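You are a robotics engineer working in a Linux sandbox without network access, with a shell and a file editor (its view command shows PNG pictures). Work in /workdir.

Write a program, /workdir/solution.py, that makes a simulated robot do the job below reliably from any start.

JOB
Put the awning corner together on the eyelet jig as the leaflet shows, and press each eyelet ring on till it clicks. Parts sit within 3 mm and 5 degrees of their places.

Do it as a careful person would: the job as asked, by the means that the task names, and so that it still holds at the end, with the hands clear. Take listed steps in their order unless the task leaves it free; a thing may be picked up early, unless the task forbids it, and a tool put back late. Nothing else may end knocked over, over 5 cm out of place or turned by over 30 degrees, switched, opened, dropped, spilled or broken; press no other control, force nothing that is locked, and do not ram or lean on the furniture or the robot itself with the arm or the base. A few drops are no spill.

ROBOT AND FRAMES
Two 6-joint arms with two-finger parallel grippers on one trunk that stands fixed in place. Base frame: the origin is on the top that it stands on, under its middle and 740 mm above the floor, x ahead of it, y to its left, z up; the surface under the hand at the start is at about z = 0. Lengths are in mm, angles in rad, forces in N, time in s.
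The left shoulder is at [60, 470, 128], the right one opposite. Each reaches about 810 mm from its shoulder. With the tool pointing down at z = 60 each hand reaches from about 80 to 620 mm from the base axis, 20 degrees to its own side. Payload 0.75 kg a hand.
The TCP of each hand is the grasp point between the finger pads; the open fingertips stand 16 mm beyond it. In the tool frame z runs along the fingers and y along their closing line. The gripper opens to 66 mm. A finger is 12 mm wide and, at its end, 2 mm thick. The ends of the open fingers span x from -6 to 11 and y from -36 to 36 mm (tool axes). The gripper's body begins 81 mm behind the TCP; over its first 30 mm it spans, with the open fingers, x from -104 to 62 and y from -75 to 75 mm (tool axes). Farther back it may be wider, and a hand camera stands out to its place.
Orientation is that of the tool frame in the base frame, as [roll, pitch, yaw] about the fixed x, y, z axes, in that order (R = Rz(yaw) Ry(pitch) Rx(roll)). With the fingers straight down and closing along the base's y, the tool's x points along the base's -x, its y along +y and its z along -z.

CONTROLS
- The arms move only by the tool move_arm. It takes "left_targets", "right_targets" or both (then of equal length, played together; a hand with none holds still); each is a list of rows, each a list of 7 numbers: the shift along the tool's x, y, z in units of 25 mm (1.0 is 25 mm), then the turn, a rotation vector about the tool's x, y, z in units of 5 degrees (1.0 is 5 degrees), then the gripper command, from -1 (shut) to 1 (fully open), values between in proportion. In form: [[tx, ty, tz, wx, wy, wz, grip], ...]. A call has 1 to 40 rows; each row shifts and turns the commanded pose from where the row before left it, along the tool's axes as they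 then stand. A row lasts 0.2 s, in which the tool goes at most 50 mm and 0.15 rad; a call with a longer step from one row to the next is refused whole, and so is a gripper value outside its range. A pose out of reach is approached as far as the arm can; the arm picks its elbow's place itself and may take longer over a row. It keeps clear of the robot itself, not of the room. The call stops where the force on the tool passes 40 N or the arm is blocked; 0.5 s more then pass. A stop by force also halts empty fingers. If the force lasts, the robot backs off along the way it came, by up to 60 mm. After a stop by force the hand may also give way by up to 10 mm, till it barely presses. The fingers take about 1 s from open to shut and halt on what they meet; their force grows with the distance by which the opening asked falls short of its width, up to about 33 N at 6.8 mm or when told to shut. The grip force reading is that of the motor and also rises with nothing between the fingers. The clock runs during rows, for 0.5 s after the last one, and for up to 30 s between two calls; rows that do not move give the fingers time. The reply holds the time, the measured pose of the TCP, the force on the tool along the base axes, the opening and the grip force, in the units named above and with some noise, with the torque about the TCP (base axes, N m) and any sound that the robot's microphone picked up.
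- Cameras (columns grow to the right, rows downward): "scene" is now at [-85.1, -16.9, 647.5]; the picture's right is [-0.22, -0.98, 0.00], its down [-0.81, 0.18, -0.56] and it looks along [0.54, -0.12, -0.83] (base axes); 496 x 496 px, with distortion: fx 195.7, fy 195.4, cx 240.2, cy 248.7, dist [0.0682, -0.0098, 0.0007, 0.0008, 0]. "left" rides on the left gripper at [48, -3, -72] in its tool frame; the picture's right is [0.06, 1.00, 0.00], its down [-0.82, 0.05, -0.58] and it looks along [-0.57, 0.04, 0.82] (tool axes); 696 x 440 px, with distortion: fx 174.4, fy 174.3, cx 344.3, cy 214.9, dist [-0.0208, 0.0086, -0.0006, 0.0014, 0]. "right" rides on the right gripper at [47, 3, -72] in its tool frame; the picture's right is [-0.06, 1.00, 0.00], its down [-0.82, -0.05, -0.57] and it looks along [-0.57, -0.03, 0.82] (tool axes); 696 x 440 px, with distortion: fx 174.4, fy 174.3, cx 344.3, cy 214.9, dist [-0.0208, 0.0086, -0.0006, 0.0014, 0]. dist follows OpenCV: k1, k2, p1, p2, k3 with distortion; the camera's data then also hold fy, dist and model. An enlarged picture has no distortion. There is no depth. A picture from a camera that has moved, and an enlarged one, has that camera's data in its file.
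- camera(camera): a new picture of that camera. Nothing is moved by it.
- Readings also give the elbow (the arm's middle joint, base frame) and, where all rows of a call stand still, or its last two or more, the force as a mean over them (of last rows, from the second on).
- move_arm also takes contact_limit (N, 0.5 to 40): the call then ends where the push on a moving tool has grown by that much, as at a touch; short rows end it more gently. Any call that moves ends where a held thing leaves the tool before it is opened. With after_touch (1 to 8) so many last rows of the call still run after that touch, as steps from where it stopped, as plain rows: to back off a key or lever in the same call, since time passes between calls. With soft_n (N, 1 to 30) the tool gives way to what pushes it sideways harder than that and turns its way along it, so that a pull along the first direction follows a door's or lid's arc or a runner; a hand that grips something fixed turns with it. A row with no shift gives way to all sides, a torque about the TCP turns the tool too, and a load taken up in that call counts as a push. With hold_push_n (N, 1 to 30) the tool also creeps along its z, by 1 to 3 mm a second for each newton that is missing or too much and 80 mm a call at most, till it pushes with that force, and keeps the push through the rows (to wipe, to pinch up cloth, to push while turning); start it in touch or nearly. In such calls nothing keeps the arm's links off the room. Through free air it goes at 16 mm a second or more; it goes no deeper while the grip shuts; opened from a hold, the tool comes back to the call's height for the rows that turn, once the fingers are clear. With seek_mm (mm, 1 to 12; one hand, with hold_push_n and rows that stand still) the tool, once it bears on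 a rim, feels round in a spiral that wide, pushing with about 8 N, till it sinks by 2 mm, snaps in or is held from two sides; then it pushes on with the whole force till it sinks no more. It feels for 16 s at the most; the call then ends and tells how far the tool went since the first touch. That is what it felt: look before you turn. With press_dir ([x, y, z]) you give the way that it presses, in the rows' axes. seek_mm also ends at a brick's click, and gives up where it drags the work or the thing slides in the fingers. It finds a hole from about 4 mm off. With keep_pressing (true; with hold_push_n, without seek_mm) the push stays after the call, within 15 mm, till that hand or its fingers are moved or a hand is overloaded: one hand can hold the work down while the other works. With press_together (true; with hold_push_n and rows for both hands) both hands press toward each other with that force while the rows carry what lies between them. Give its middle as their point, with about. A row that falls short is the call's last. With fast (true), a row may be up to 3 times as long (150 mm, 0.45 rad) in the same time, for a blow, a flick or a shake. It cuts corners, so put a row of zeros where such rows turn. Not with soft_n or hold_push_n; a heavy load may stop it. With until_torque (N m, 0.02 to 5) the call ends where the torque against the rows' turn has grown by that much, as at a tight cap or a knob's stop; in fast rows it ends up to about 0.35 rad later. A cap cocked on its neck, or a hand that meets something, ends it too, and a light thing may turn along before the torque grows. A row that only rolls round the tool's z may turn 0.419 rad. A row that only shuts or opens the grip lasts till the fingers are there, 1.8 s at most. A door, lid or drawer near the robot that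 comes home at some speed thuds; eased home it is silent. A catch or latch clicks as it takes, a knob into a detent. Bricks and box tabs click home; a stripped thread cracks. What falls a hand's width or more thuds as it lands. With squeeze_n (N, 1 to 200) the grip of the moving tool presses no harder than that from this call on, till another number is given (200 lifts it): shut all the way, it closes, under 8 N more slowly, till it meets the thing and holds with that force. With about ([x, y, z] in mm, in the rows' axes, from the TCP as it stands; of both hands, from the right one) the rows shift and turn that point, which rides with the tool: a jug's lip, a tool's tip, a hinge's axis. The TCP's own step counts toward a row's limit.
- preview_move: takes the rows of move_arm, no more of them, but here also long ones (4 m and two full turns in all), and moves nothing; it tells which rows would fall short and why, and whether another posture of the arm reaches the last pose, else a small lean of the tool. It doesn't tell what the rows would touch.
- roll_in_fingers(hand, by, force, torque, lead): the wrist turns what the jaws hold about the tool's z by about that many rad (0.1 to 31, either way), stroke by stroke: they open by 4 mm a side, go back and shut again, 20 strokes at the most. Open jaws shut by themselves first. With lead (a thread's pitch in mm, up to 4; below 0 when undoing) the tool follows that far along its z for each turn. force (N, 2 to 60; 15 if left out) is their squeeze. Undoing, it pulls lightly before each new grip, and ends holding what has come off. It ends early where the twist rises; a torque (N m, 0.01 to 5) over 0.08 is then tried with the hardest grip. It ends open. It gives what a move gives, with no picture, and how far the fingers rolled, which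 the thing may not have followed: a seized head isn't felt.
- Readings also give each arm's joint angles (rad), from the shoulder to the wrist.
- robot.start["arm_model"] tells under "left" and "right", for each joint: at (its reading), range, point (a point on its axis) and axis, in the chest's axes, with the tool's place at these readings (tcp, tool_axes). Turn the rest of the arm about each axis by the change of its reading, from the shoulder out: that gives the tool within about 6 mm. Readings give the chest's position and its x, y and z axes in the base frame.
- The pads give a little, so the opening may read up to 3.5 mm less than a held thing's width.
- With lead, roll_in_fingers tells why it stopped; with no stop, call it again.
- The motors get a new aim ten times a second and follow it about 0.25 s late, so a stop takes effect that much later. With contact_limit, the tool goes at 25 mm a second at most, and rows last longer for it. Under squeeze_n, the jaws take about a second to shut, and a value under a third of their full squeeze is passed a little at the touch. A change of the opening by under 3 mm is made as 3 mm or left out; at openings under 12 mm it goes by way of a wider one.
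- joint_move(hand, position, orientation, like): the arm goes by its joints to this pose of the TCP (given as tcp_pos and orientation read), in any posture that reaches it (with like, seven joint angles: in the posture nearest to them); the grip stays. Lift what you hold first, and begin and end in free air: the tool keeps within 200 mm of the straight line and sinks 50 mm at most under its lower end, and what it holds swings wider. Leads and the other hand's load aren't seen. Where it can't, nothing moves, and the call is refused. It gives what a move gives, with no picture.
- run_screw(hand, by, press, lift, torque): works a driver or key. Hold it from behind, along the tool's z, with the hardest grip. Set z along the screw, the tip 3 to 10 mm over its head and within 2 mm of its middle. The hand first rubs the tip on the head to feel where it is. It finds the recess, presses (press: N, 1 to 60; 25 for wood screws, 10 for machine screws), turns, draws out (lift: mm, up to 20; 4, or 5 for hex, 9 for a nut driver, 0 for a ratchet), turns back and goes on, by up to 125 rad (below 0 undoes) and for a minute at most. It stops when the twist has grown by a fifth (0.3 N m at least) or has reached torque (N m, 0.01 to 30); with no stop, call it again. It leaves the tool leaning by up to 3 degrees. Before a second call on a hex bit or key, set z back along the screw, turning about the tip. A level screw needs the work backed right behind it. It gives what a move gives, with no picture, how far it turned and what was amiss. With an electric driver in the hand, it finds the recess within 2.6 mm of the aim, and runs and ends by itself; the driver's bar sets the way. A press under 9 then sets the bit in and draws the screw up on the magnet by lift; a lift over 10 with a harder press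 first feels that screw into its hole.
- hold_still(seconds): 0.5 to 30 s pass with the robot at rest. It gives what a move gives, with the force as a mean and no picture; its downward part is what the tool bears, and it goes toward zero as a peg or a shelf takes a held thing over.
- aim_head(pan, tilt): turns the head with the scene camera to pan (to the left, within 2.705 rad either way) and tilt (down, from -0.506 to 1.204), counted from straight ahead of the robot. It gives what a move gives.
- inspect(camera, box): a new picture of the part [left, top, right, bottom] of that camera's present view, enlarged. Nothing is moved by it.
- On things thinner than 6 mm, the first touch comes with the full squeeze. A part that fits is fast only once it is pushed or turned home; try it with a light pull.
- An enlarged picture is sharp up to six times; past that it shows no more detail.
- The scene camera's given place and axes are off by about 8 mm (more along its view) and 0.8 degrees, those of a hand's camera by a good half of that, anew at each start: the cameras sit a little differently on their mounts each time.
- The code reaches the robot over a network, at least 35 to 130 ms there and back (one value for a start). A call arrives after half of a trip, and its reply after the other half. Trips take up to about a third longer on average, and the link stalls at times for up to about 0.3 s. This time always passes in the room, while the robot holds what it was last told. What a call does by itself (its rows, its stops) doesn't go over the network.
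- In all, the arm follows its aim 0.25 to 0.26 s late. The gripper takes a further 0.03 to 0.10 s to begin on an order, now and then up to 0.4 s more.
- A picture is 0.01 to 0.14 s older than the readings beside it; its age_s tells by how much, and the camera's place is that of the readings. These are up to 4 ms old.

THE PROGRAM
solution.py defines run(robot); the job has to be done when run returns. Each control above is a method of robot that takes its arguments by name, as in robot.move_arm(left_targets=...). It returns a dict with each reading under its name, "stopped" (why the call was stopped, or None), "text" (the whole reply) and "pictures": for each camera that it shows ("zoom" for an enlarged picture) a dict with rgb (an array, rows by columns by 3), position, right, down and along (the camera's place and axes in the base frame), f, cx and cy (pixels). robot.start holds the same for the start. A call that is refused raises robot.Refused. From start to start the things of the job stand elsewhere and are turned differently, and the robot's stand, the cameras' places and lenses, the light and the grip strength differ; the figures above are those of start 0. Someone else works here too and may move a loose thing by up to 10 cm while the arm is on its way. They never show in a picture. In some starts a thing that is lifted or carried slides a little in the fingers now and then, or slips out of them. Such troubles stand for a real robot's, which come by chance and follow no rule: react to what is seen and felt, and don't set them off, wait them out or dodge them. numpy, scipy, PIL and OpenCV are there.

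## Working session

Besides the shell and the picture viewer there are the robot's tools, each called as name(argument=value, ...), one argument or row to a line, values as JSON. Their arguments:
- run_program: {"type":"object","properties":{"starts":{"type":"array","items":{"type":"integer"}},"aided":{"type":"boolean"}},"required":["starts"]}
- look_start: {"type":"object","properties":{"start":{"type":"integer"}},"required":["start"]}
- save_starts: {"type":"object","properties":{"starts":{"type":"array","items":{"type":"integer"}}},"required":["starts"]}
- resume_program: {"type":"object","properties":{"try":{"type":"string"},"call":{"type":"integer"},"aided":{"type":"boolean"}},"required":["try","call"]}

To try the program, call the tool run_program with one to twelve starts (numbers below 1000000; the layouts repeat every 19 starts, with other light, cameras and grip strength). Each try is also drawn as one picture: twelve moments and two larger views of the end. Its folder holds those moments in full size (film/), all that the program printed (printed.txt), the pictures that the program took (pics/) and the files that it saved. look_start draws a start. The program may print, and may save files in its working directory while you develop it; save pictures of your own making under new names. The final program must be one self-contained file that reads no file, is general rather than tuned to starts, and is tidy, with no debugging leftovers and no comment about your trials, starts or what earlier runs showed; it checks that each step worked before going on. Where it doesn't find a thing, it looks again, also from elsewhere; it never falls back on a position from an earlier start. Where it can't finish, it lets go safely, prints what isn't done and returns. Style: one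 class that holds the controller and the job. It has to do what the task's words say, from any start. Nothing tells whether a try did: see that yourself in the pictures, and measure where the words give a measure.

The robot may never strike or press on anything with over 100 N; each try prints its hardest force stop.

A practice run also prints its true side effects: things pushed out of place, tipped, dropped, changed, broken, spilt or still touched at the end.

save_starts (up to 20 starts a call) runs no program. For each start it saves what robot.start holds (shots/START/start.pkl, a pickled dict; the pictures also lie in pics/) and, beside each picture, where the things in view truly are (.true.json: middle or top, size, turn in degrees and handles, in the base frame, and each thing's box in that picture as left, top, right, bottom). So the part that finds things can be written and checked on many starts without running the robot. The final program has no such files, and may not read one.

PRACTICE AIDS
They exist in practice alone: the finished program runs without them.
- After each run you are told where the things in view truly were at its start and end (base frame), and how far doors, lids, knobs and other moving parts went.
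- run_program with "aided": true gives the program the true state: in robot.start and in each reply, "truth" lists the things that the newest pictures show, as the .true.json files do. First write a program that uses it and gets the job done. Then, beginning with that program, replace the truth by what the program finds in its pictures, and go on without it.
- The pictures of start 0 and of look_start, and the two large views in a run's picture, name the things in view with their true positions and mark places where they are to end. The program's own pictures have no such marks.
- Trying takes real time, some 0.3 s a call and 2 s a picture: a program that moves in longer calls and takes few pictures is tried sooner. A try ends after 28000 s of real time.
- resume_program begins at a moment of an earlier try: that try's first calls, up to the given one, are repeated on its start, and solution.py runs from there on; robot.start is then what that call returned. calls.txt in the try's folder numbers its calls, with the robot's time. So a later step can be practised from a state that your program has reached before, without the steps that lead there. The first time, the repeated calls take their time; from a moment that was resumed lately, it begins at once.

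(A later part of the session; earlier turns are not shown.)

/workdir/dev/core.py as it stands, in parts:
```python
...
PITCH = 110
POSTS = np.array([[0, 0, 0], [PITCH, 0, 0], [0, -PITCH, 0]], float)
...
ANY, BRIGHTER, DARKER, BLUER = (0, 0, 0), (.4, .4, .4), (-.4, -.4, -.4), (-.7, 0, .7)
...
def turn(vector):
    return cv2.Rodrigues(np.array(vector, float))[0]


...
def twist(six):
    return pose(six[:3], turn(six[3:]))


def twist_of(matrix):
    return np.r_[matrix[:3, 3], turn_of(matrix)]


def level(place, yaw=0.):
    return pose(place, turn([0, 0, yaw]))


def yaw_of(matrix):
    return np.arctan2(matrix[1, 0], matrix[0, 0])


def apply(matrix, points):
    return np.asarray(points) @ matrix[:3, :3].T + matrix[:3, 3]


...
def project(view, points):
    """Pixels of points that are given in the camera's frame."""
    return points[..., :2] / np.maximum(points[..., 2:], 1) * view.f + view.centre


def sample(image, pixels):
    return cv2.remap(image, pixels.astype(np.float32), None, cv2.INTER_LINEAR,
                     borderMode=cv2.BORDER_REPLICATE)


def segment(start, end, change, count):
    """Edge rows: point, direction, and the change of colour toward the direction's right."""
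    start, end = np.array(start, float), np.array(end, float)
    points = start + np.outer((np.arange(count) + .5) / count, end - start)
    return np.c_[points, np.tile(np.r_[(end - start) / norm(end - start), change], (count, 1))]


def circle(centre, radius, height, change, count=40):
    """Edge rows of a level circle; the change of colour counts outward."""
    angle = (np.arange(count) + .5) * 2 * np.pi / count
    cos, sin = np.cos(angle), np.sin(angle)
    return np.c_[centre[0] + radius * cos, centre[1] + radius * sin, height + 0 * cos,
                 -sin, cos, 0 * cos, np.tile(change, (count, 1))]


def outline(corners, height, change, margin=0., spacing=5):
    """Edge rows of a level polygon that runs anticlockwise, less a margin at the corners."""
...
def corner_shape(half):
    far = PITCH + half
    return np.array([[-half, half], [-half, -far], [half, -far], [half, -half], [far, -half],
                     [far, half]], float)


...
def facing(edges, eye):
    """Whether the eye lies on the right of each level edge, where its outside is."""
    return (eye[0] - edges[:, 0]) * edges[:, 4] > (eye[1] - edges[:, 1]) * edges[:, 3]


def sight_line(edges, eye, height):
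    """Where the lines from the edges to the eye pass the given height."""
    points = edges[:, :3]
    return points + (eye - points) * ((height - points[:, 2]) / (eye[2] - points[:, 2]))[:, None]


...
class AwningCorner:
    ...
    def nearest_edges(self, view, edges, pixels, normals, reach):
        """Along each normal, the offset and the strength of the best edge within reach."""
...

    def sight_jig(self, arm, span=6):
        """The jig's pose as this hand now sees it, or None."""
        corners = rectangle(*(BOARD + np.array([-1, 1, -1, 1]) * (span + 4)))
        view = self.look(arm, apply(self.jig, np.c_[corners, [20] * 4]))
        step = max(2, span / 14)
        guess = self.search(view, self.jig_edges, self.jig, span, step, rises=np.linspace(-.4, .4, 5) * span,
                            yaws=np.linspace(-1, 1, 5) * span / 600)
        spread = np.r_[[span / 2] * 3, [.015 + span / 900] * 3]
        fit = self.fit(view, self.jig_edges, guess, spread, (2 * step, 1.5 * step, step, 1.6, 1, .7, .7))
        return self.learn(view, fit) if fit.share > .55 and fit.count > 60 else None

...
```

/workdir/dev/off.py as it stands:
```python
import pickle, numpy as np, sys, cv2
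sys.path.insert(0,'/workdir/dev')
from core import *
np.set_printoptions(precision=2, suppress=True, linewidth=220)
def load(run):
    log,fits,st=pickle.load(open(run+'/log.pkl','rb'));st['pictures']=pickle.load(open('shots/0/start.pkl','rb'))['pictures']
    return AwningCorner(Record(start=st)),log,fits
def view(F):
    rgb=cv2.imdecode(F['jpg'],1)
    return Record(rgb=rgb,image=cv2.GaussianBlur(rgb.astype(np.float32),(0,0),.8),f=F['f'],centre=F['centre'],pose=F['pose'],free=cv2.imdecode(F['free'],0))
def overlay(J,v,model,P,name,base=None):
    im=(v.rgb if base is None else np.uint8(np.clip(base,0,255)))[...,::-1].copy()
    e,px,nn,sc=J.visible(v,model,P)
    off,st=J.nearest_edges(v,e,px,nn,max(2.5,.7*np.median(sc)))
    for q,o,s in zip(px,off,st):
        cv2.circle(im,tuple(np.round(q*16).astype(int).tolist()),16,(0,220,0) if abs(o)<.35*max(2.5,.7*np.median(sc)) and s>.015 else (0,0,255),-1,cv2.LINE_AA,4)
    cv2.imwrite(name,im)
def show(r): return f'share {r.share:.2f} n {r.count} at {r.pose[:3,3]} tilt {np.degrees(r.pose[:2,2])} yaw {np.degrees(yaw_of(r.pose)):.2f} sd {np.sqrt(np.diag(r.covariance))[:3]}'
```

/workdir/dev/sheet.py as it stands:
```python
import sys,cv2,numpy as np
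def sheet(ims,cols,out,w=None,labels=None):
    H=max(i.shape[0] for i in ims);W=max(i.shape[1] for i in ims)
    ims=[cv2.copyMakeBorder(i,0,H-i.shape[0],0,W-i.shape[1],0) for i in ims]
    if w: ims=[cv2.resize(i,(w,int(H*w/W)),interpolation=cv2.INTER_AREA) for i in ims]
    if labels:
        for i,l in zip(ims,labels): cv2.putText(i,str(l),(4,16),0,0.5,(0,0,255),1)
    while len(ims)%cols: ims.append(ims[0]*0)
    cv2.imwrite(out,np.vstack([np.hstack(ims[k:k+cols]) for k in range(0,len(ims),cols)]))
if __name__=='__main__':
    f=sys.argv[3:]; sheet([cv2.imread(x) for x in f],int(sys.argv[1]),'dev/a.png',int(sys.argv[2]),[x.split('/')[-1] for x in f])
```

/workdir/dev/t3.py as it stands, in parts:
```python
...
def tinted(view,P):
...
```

View /workdir/dev/a.png

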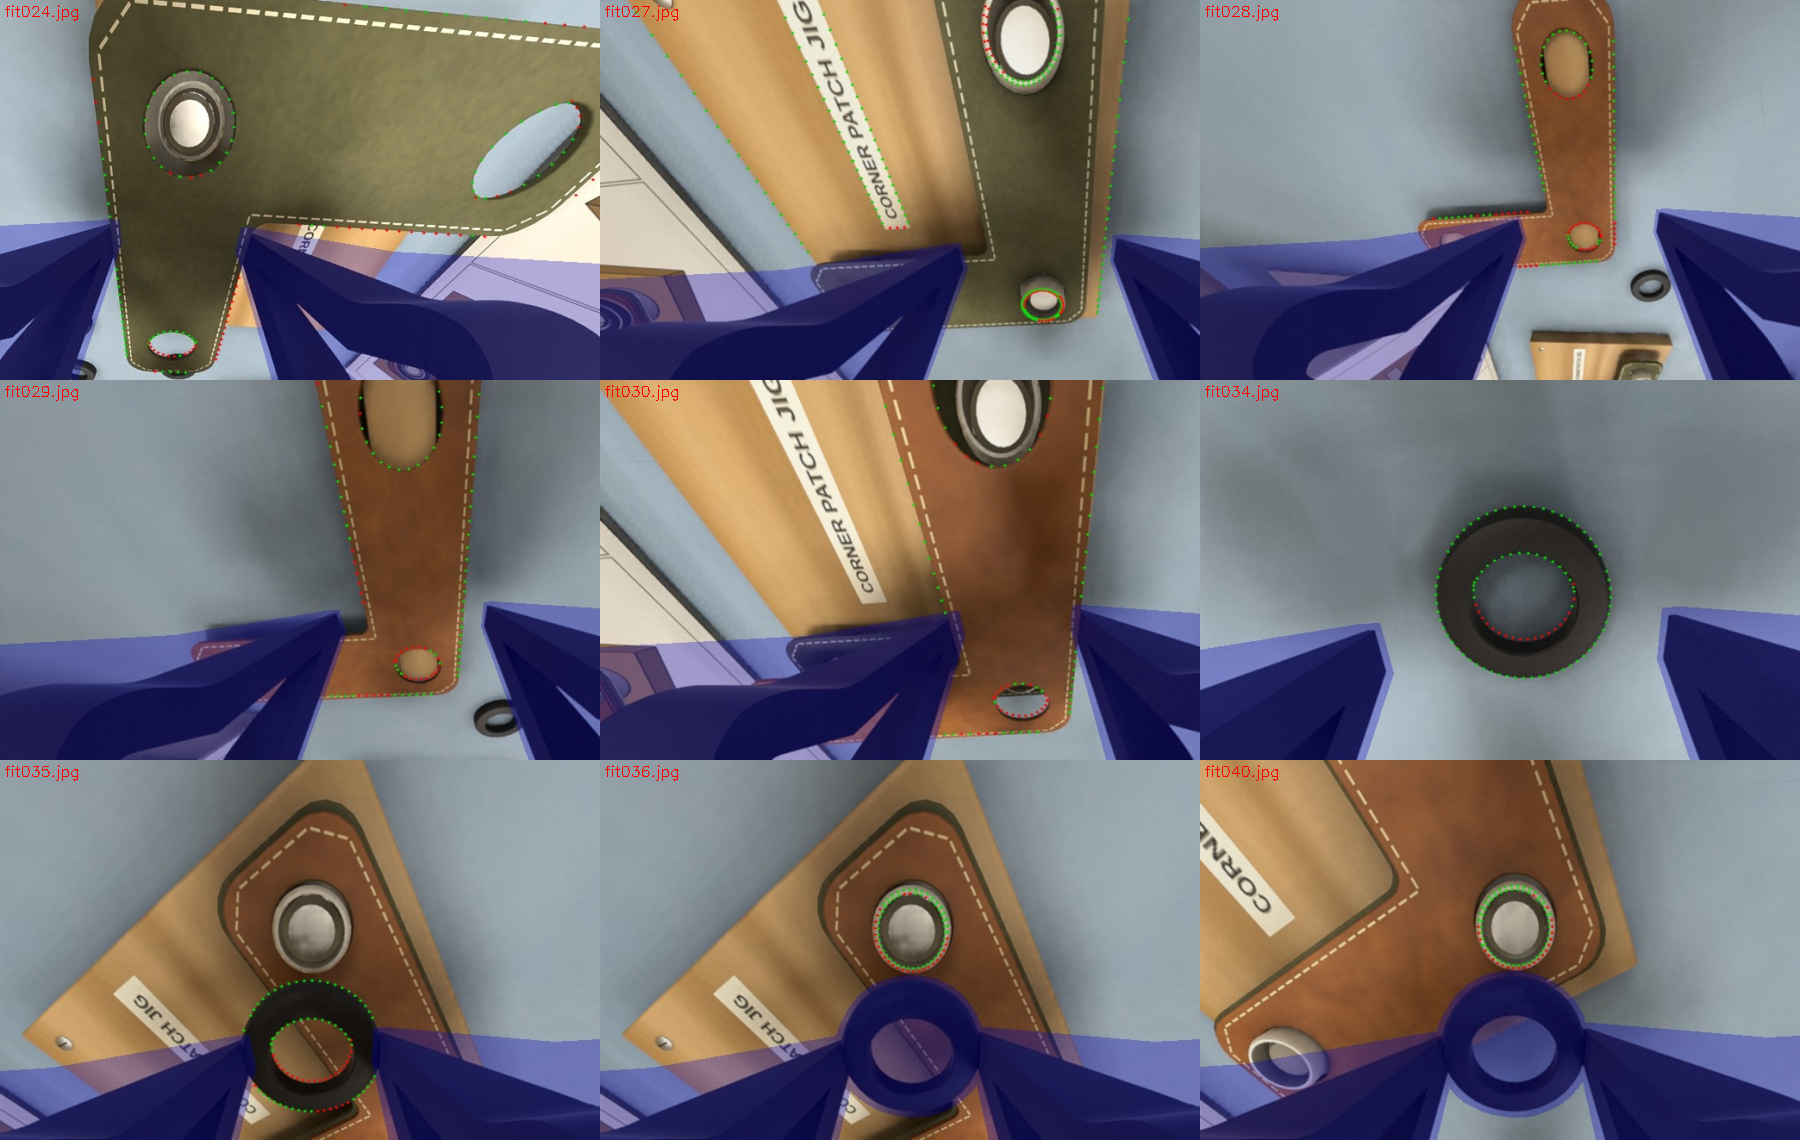

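```bash
cd /workdir; cat > dev/geo.py <<'E'
from off import *
from scipy.optimize import least_squares
def bundle(J,items,mk,th0,spread,groups=None,iters=5):
    """items: (view, pose); mk(th,eye)->edges with fixed rows, plus validity"""
    th=np.array(th0,float);P=[p for v,p in items]
    for it in range(iters):
        obs=[]
        for (v,_),p in zip(items,P):
            S=inv(v.pose)@p;eye=inv(S)[:3,3]
            e,ok=mk(th,eye);e=np.c_[e]
            idx=np.flatnonzero(ok)
            pts=apply(S,e[:,:3]);px=project(v,pts);size=np.array(v.free.shape[::-1]);c,r=np.clip(px,0,size-1).astype(int).T
            keep=ok&(pts[:,2]>15)&((px>3)&(px<size-4)).all(1)&(v.free[r,c]>0)
            al=project(v,pts+.1*e[:,3:6]@S[:3,:3].T)-px;nn=al[:,::-1]*[-1,1]/norm(al,axis=1)[:,None];sc=v.f/pts[:,2]
            off,st=J.nearest_edges(v,e[keep],px[keep],nn[keep],max(2.5,(1.2 if it<2 else .7)*np.median(sc[keep])))
            idx=np.flatnonzero(keep)[st>.015];obs.append((eye,idx,(px[keep]+nn[keep]*off[:,None])[st>.015],nn[idx],sc[idx]))
        def f(x,split=False):
            out=[];t=x[:len(th)]
            for i,((v,p0),p,(eye,idx,fo,nn,sc)) in enumerate(zip(items,P,obs)):
                q=p@twist(x[len(th)+6*i:][:6]);e,_=mk(t,eye)
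                m=((project(v,apply(inv(v.pose)@q,e[idx,:3]))-fo)*nn).sum(1)/sc
                if split: out.append((idx,m));continue
                out+=[m/.15]
                if v.level is not None: out+=[np.r_[(q[2,3]-v.level)/.25,q[:2,2]/.002]]
                out+=[twist_of(inv(p0)@q)/spread]
            if split: return out
            return np.concatenate(out+[(t-th0)/1.5])
        r=least_squares(f,np.r_[th,np.zeros(6*len(P))],loss='cauchy',f_scale=1.5,x_scale=np.r_[np.ones(len(th)),np.tile([1,1,1,.02,.02,.02],len(P))],max_nfev=12)
        res=f(r.x,True)
        th=r.x[:len(th)];P=[p@twist(r.x[len(th)+6*i:][:6]) for i,p in enumerate(P)]
    print('theta',th)
    for p,(idx,m) in zip(P,res): print('  ',p[:3,3],np.degrees(p[:2,2]),len(m),'mad %.2f'%np.median(np.abs(m)))
    return th,P,res
E
cat > dev/t4.py <<'E'
from geo import *
J,log,fits=load('runs/015_start3')
items=[]
for F in fits:
    if F['kind']=='ring' and F['who'] in('sight_part','sight_held','<listcomp>') and F['share']>.6:
        v=view(F);v.level=0 if F['who']=='sight_part' else None;items.append((v,F['fit']))
def ring(t,eye):
    o=circle((0,0),22,t[0],BRIGHTER,60);f=facing(o,eye);o[f]=circle((0,0),t[1],0,BRIGHTER,60)[f]
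    i=circle((0,0),t[2],t[3],DARKER);f=facing(i,eye);i[f]=circle((0,0),t[4],t[5],DARKER)[f]
    e=np.vstack([o,i]);return e,np.ones(len(e),bool)
th,P,res=bundle(J,items,ring,[6.5,22,13.6,.5,13.6,7.5],np.array([5,5,5,.05,.05,1e-3]))
for k,i in enumerate((1,2,5)): overlay(J,items[i][0],lambda eye:ring(th,eye)[0],P[i],f'dev/o{k}.png')
items=[]
for run in ('015_start3','015_start5','014_start3'):
  J,log,fits=load('runs/'+run)
  for F in fits:
    if F['kind']=='barrel' and F['who']=='sight_part' and F['share']>.85:
        v=view(F);v.level=0;items.append((v,F['fit']))
def barrel(t,eye):
    fl=circle((0,0),t[0],t[1],(-1,0,.4),60);fl[facing(fl,eye),2]=0
    ok=np.ones(60,bool)
    for h in np.linspace(3,17,4): ok&=norm(sight_line(fl,eye,h)[:,:2],axis=1)>13.5
    return np.vstack([fl,circle((0,0),t[2],t[3],BRIGHTER),circle((0,0),t[4],t[3],ANY)]),np.r_[ok,np.ones(80,bool)]
th,P,res=bundle(J,items,barrel,[22,2.2,11,16.8,12],np.array([5,5,5,.05,.05,1e-3]))
for k,i in enumerate((0,2,4)): overlay(J,items[i][0],lambda eye:barrel(th,eye)[0],P[i],f'dev/o{k+3}.png')
E
time python3 dev/t4.py; python3 dev/sheet.py 3 600 dev/o[0-5].png
```

```text
theta [ 6.21 22.01 13.3   1.32 13.25  7.92]
   [ 159.06 -251.87   -0.09] [-0.   -0.03] 100 mad 0.03
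   [ 159.19 -251.76    0.37] [-0.06 -0.06] 100 mad 0.02
   [290.44 -74.49  66.81] [-0.82 -0.45] 80 mad 0.04
   [ 170.25 -158.41   -0.53] [ 0.02 -0.03] 100 mad 0.03
   [ 170.   -158.51   -0.06] [-0.02 -0.04] 100 mad 0.03
   [288.64  36.06  67.6 ] [-0.73 -0.69] 86 mad 0.06
   [ 283.98 -234.35   -0.11] [-0.02  0.01] 100 mad 0.04
   [ 283.88 -234.37    0.33] [-0.14 -0.01] 100 mad 0.03
   [139.81  -9.3   -1.07] [ 0.06 -0.06] 99 mad 0.03
   [139.71  -9.41  -0.17] [-0.06  0.04] 100 mad 0.04
theta [22.42  0.6  11.09 15.37 11.09]
   [226.41  94.66   0.2 ] [0.01 0.04] 135 mad 0.02
   [211.61 222.25  -0.25] [-0.01  0.  ] 134 mad 0.02
   [183.56   3.49   0.3 ] [-0.01 -0.07] 134 mad 0.01
   [131.19 -81.65  -1.94] [-0.03 -0.  ] 140 mad 0.04
   [130.89 -82.33  -0.88] [-0.04  0.02] 140 mad 0.02
   [149.57  56.65  -1.47] [-0.14 -0.01] 140 mad 0.03
   [148.78  55.77  -0.09] [-0.05  0.01] 140 mad 0.02
   [398.91 -13.57   0.22] [-0.01 -0.03] 140 mad 0.02
   [225.92  94.09  -0.07] [0.   0.02] 136 mad 0.02
   [211.21 221.7   -0.03] [-0.01  0.03] 134 mad 0.02
   [182.95   3.03   0.43] [-0.   -0.02] 134 mad 0.01
real	0m10.294s
user	0m15.083s
sys	0m0.116s
```

View /workdir/dev/a.png

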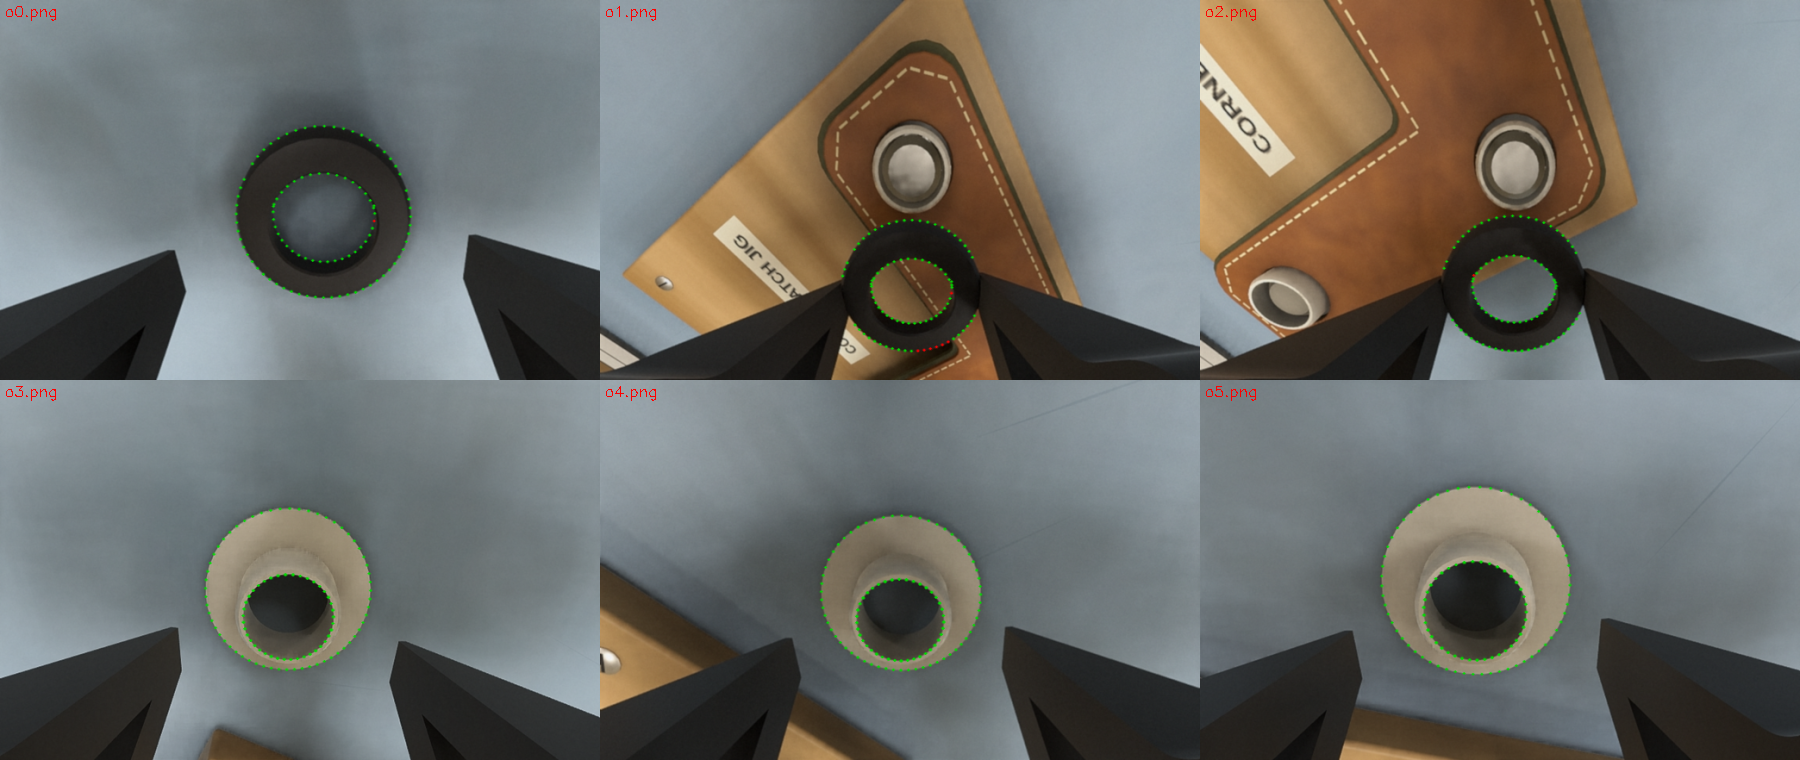

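```bash
cd /workdir; cat > dev/t5.py <<'E'
from geo import *
import t3
items=[]
for run in ('015_start3','015_start5','014_start3'):
  J,log,fits=load('runs/'+run)
  for F in fits:
    if F['kind']=='barrel' and F['who']=='sight_part' and F['share']>.85:
        v=view(F);v.level=0;items.append((v,F['fit']))
def barrel(t,eye):
    fl=circle((0,0),22,t[0],(-1,0,.4),60);fl[facing(fl,eye),2]=t[1]
    ok=np.ones(60,bool)
    for h in np.linspace(3,17,4): ok&=norm(sight_line(fl,eye,h)[:,:2],axis=1)>13.5
    return np.vstack([fl,circle((0,0),t[2],t[3],BRIGHTER)]),np.r_[ok,np.ones(40,bool)]
th,P,res=bundle(J,items,barrel,[2.2,1.5,11,17],np.array([5,5,5,.05,.05,1e-3]))
J,log,fits=load('runs/015_start3')
crops=[]
for F in fits:
    if F['who']=='sight_post':
        v=view(F);c=project(v,apply(inv(v.pose)@F['fit'],[[0,0,3.]]))[0];s=v.f/(inv(v.pose)@F['fit'])[2,3]*19
        M=np.array([[200/s,0,200-c[0]*200/s],[0,200/s,200-c[1]*200/s]]);crops.append(cv2.warpAffine(v.rgb[...,::-1],M,(400,400),flags=cv2.INTER_CUBIC))
cv2.imwrite('dev/a.png',np.hstack(crops))
items=[]
for run in ('015_start3','014_start3'):
  J,log,fits=load('runs/'+run)
  for F in fits:
    if F['kind']=='canvas' and F['who']=='sight_part':
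        v=view(F);v=t3.tinted(v,F['fit']);v.level=14;items.append((v,level([*F['fit'][:2,3],14],yaw_of(F['fit']))))
def sheet(t,eye):
    far=PITCH+t[1];h=t[0];g=t[6]
    b=outline(np.array([[-h,h],[-h,-far],[g,-far],[g,-g],[far,-g],[far,h]]),3,BRIGHTER,margin=15,spacing=5.0)
    b0=outline(corner_shape(28),3,BRIGHTER,margin=15)
    sides=[];C=np.array([[-h,h],[-h,-far],[g,-far],[g,-g],[far,-g],[far,h]]);n=[26,5,16,16,5,26]
    for a,bb,k in zip(C,np.roll(C,-1,0),n):
        d=(bb-a)/norm(bb-a)*15;sides.append(segment([*(a+d),3],[*(bb-d),3],BRIGHTER,k))
    b=np.vstack(sides);b[facing(b,eye),2]=t[2]
    holes=np.vstack([circle(p*t[5]/110,t[3],3,DARKER,24) for p in POSTS]);holes[~facing(holes,eye),2]=t[4]
    e=np.vstack([b,holes]);return e,np.ones(len(e),bool)
th,P,res=bundle(J,items,sheet,[28,28,0.5,14.3,0.5,110,28],np.array([5,5,5,.05,.05,.05]))
for k,i in enumerate((0,1)): overlay(J,items[i][0],lambda eye:sheet(th,eye)[0],P[i],f'dev/o{k}.png')
im=np.hstack([cv2.imread(f'dev/o{k}.png') for k in (0,1)]);a=cv2.imread('dev/a.png');W=max(im.shape[1],a.shape[1])
cv2.imwrite('dev/a.png',np.vstack([np.pad(x,((0,0),(0,W-x.shape[1]),(0,0))) for x in (a,im)]))
E
time python3 dev/t5.py
```

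```text
theta [ 2.72  2.11 10.89 17.21]
   [226.02  95.37   0.24] [0.01 0.04] 100 mad 0.02
   [211.12 222.93  -0.2 ] [-0.  0.] 100 mad 0.02
   [182.89   2.99   0.38] [-0.01 -0.06] 100 mad 0.01
   [130.42 -81.86  -0.82] [-0.03  0.  ] 100 mad 0.03
   [130.1  -82.45  -0.68] [-0.03  0.02] 100 mad 0.02
   [149.45  55.75  -0.41] [-0.11  0.  ] 100 mad 0.03
   [148.58  55.01   0.09] [-0.04  0.02] 100 mad 0.02
   [399.82 -13.66   1.41] [-0.01 -0.03] 100 mad 0.02
   [225.54  94.78  -0.04] [0.01 0.01] 100 mad 0.02
   [210.73 222.37   0.01] [-0.    0.02] 100 mad 0.02
   [182.27   2.54   0.52] [-0.01 -0.02] 100 mad 0.01
theta [ 27.71  26.95   0.5   13.96   3.53 108.7   27.29]
   [321.51 321.31  13.81] [-0.19 -0.13] 166 mad 0.12
   [322.47 320.46  14.25] [-0.11 -0.11] 166 mad 0.11
   [321.68 320.83  13.84] [-0.12 -0.1 ] 166 mad 0.12
   [321.67 320.4   14.21] [-0.08 -0.07] 161 mad 0.14
real	0m7.866s
user	0m12.764s
sys	0m0.088s
```

View /workdir/dev/a.png

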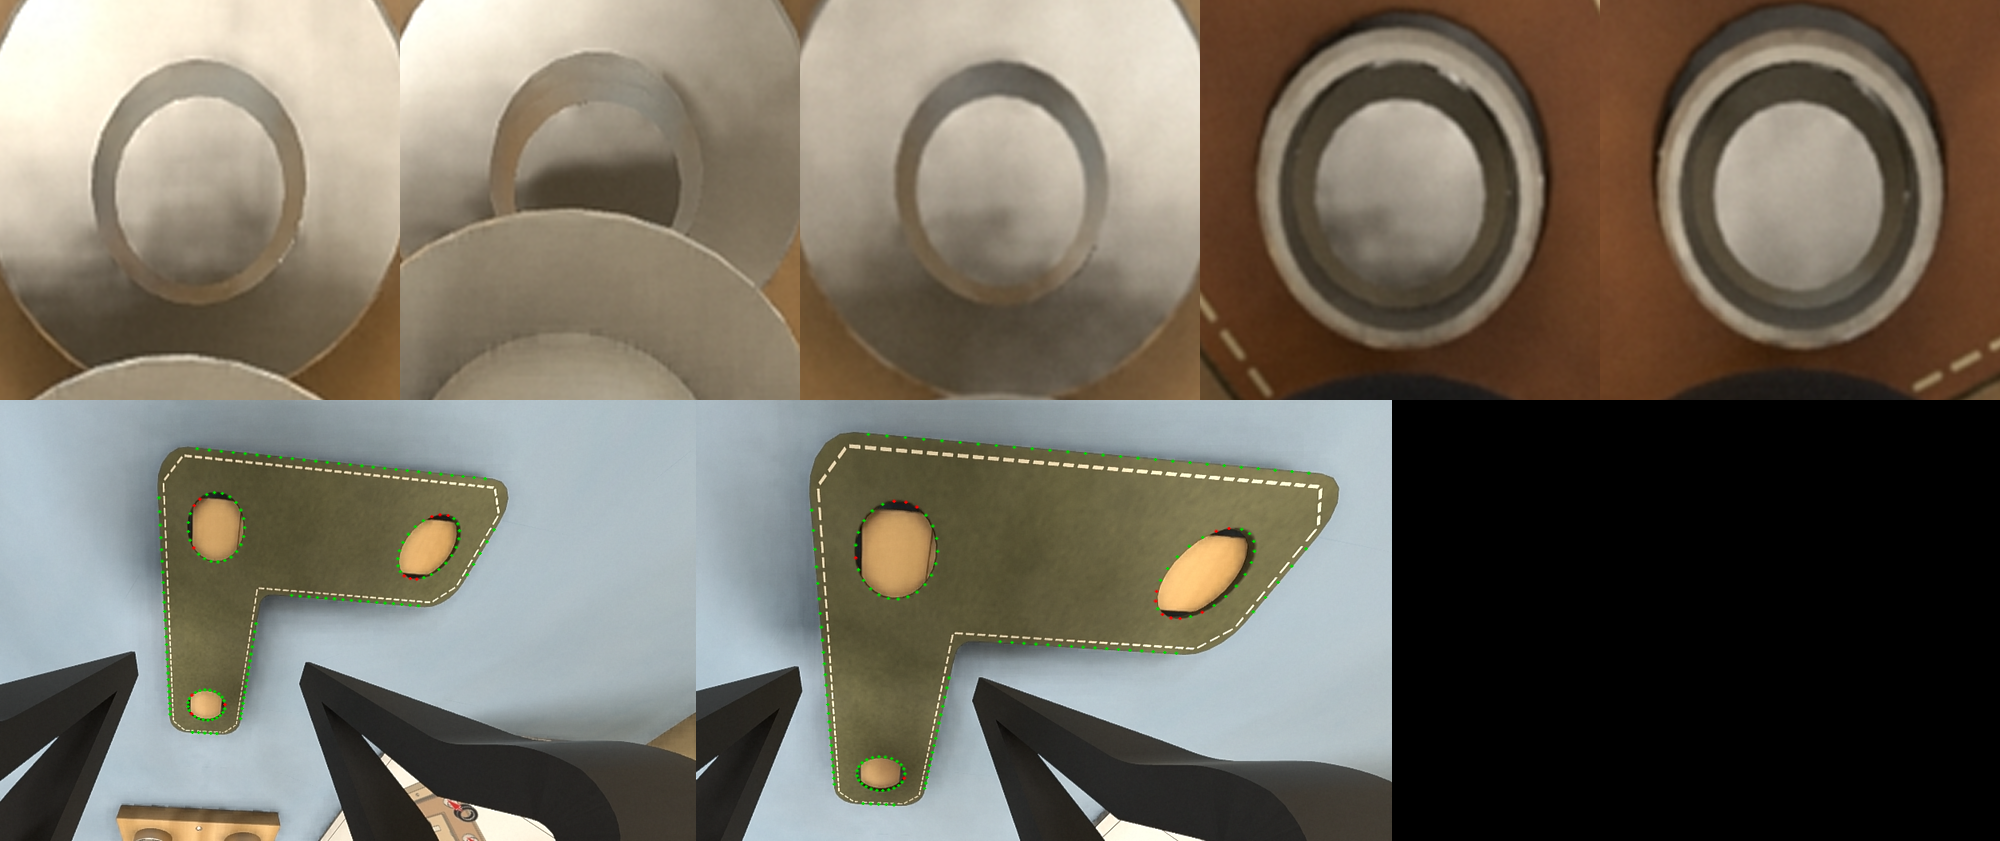

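```bash
cd /workdir; cat > dev/t6.py <<'E'
from geo import *
def tinted(view,P):
    inner=np.array([[a,b,3] for a in range(24,90,8) for b in (-14,0,14)],float)
    inner=np.vstack([inner,inner@turn([0,0,np.pi/2])])
    px=project(view,apply(inv(view.pose)@P,inner))[None]
    colours=np.log(view.rgb.astype(np.float32)+8)
    colours=cv2.GaussianBlur(colours,(0,0),.5)
    miss=colours-np.median(sample(colours,px)[sample(view.free,px)>0],0)
    grey=miss.mean(-1,keepdims=True)
    away=np.sqrt(((miss-grey)**2).sum(-1,keepdims=True)+.03*grey**2)
    return Record(**{**vars(view),'image':cv2.GaussianBlur(np.float32(np.repeat(100+140*np.tanh(away/.5),3,-1)),(0,0),.6)})
def sheet(t,eye):
    far=PITCH+t[1];h=t[0];g=t[3]
    sides=[];C=np.array([[-h,h],[-h,-far],[g,-far],[g,-g],[far,-g],[far,h]]);n=[26,5,16,16,5,26]
    for a,bb,k in zip(C,np.roll(C,-1,0),n):
        d=(bb-a)/norm(bb-a)*15;sides.append(segment([*(a+d),3],[*(bb-d),3],BRIGHTER,k))
    holes=np.vstack([circle(p,t[2],3,BRIGHTER,32) for p in POSTS]);holes[:,3:6]*=-1
    e=np.vstack(sides+[holes])
    w=((eye[0]-e[:,0])*e[:,4]-(eye[1]-e[:,1])*e[:,3])/eye[2]
    e[w>0,2]=1.5
    return e,w<.25
k=0
for kind,h in (('canvas',28),('leather',26)):
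  items=[]
  for run in ('015_start3','014_start3'):
    J,log,fits=load('runs/'+run);last=None
    for F in fits:
      if F['kind']==kind and F['who']!='sight_jig' and F['n']!=last:
        last=F['n'];v=view(F);v=tinted(v,F['fit']);v.level=None
        g=level([*F['fit'][:2,3],14],yaw_of(F['fit'])) if F['who']=='sight_part' else F['fit']
        if run=='014_start3' and F['who']!='sight_part': g=level([267.2,5,60.5],-.01)@twist([0,0,0,-.064,.01,0])
        items.append((v,g))
  th,P,res=bundle(J,items,sheet,[h,h,14.,h],np.array([5,5,5,.05,.05,.05]),iters=6)
  for i in ((1,2,5) if kind=='canvas' else (0,1,2)):
    overlay(J,items[i][0],lambda eye:(lambda e,ok:e[ok])(*sheet(th,eye)),P[i],f'dev/o{k}.png');k+=1
E
time python3 dev/t6.py;python3 dev/sheet.py 3 660 dev/o[0-5].png
```

```text
theta [28.13 28.43 14.17 27.66]
   [321.48 321.26  12.48] [-0.16 -0.59] 162 mad 0.09
   [322.56 320.28  13.56] [ 0.01 -0.42] 160 mad 0.08
   [267.99   4.39  64.75] [-0.16  0.1 ] 135 mad 0.14
   [321.63 320.84  12.43] [-0.12 -0.4 ] 162 mad 0.08
   [321.74 320.32  13.35] [-0.03 -0.28] 155 mad 0.08
   [267.44   5.02  59.64] [0.79 4.16] 129 mad 0.13
theta [25.69 26.01 13.75 25.64]
   [ 355.1  -302.25   12.92] [-0.73  0.04] 108 mad 0.07
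   [ 358.43 -301.94   14.37] [-0.72  0.35] 96 mad 0.07
   [273.34  10.7   62.18] [-0.36  1.2 ] 77 mad 0.10
real	0m7.214s
user	0m12.115s
sys	0m0.068s
```

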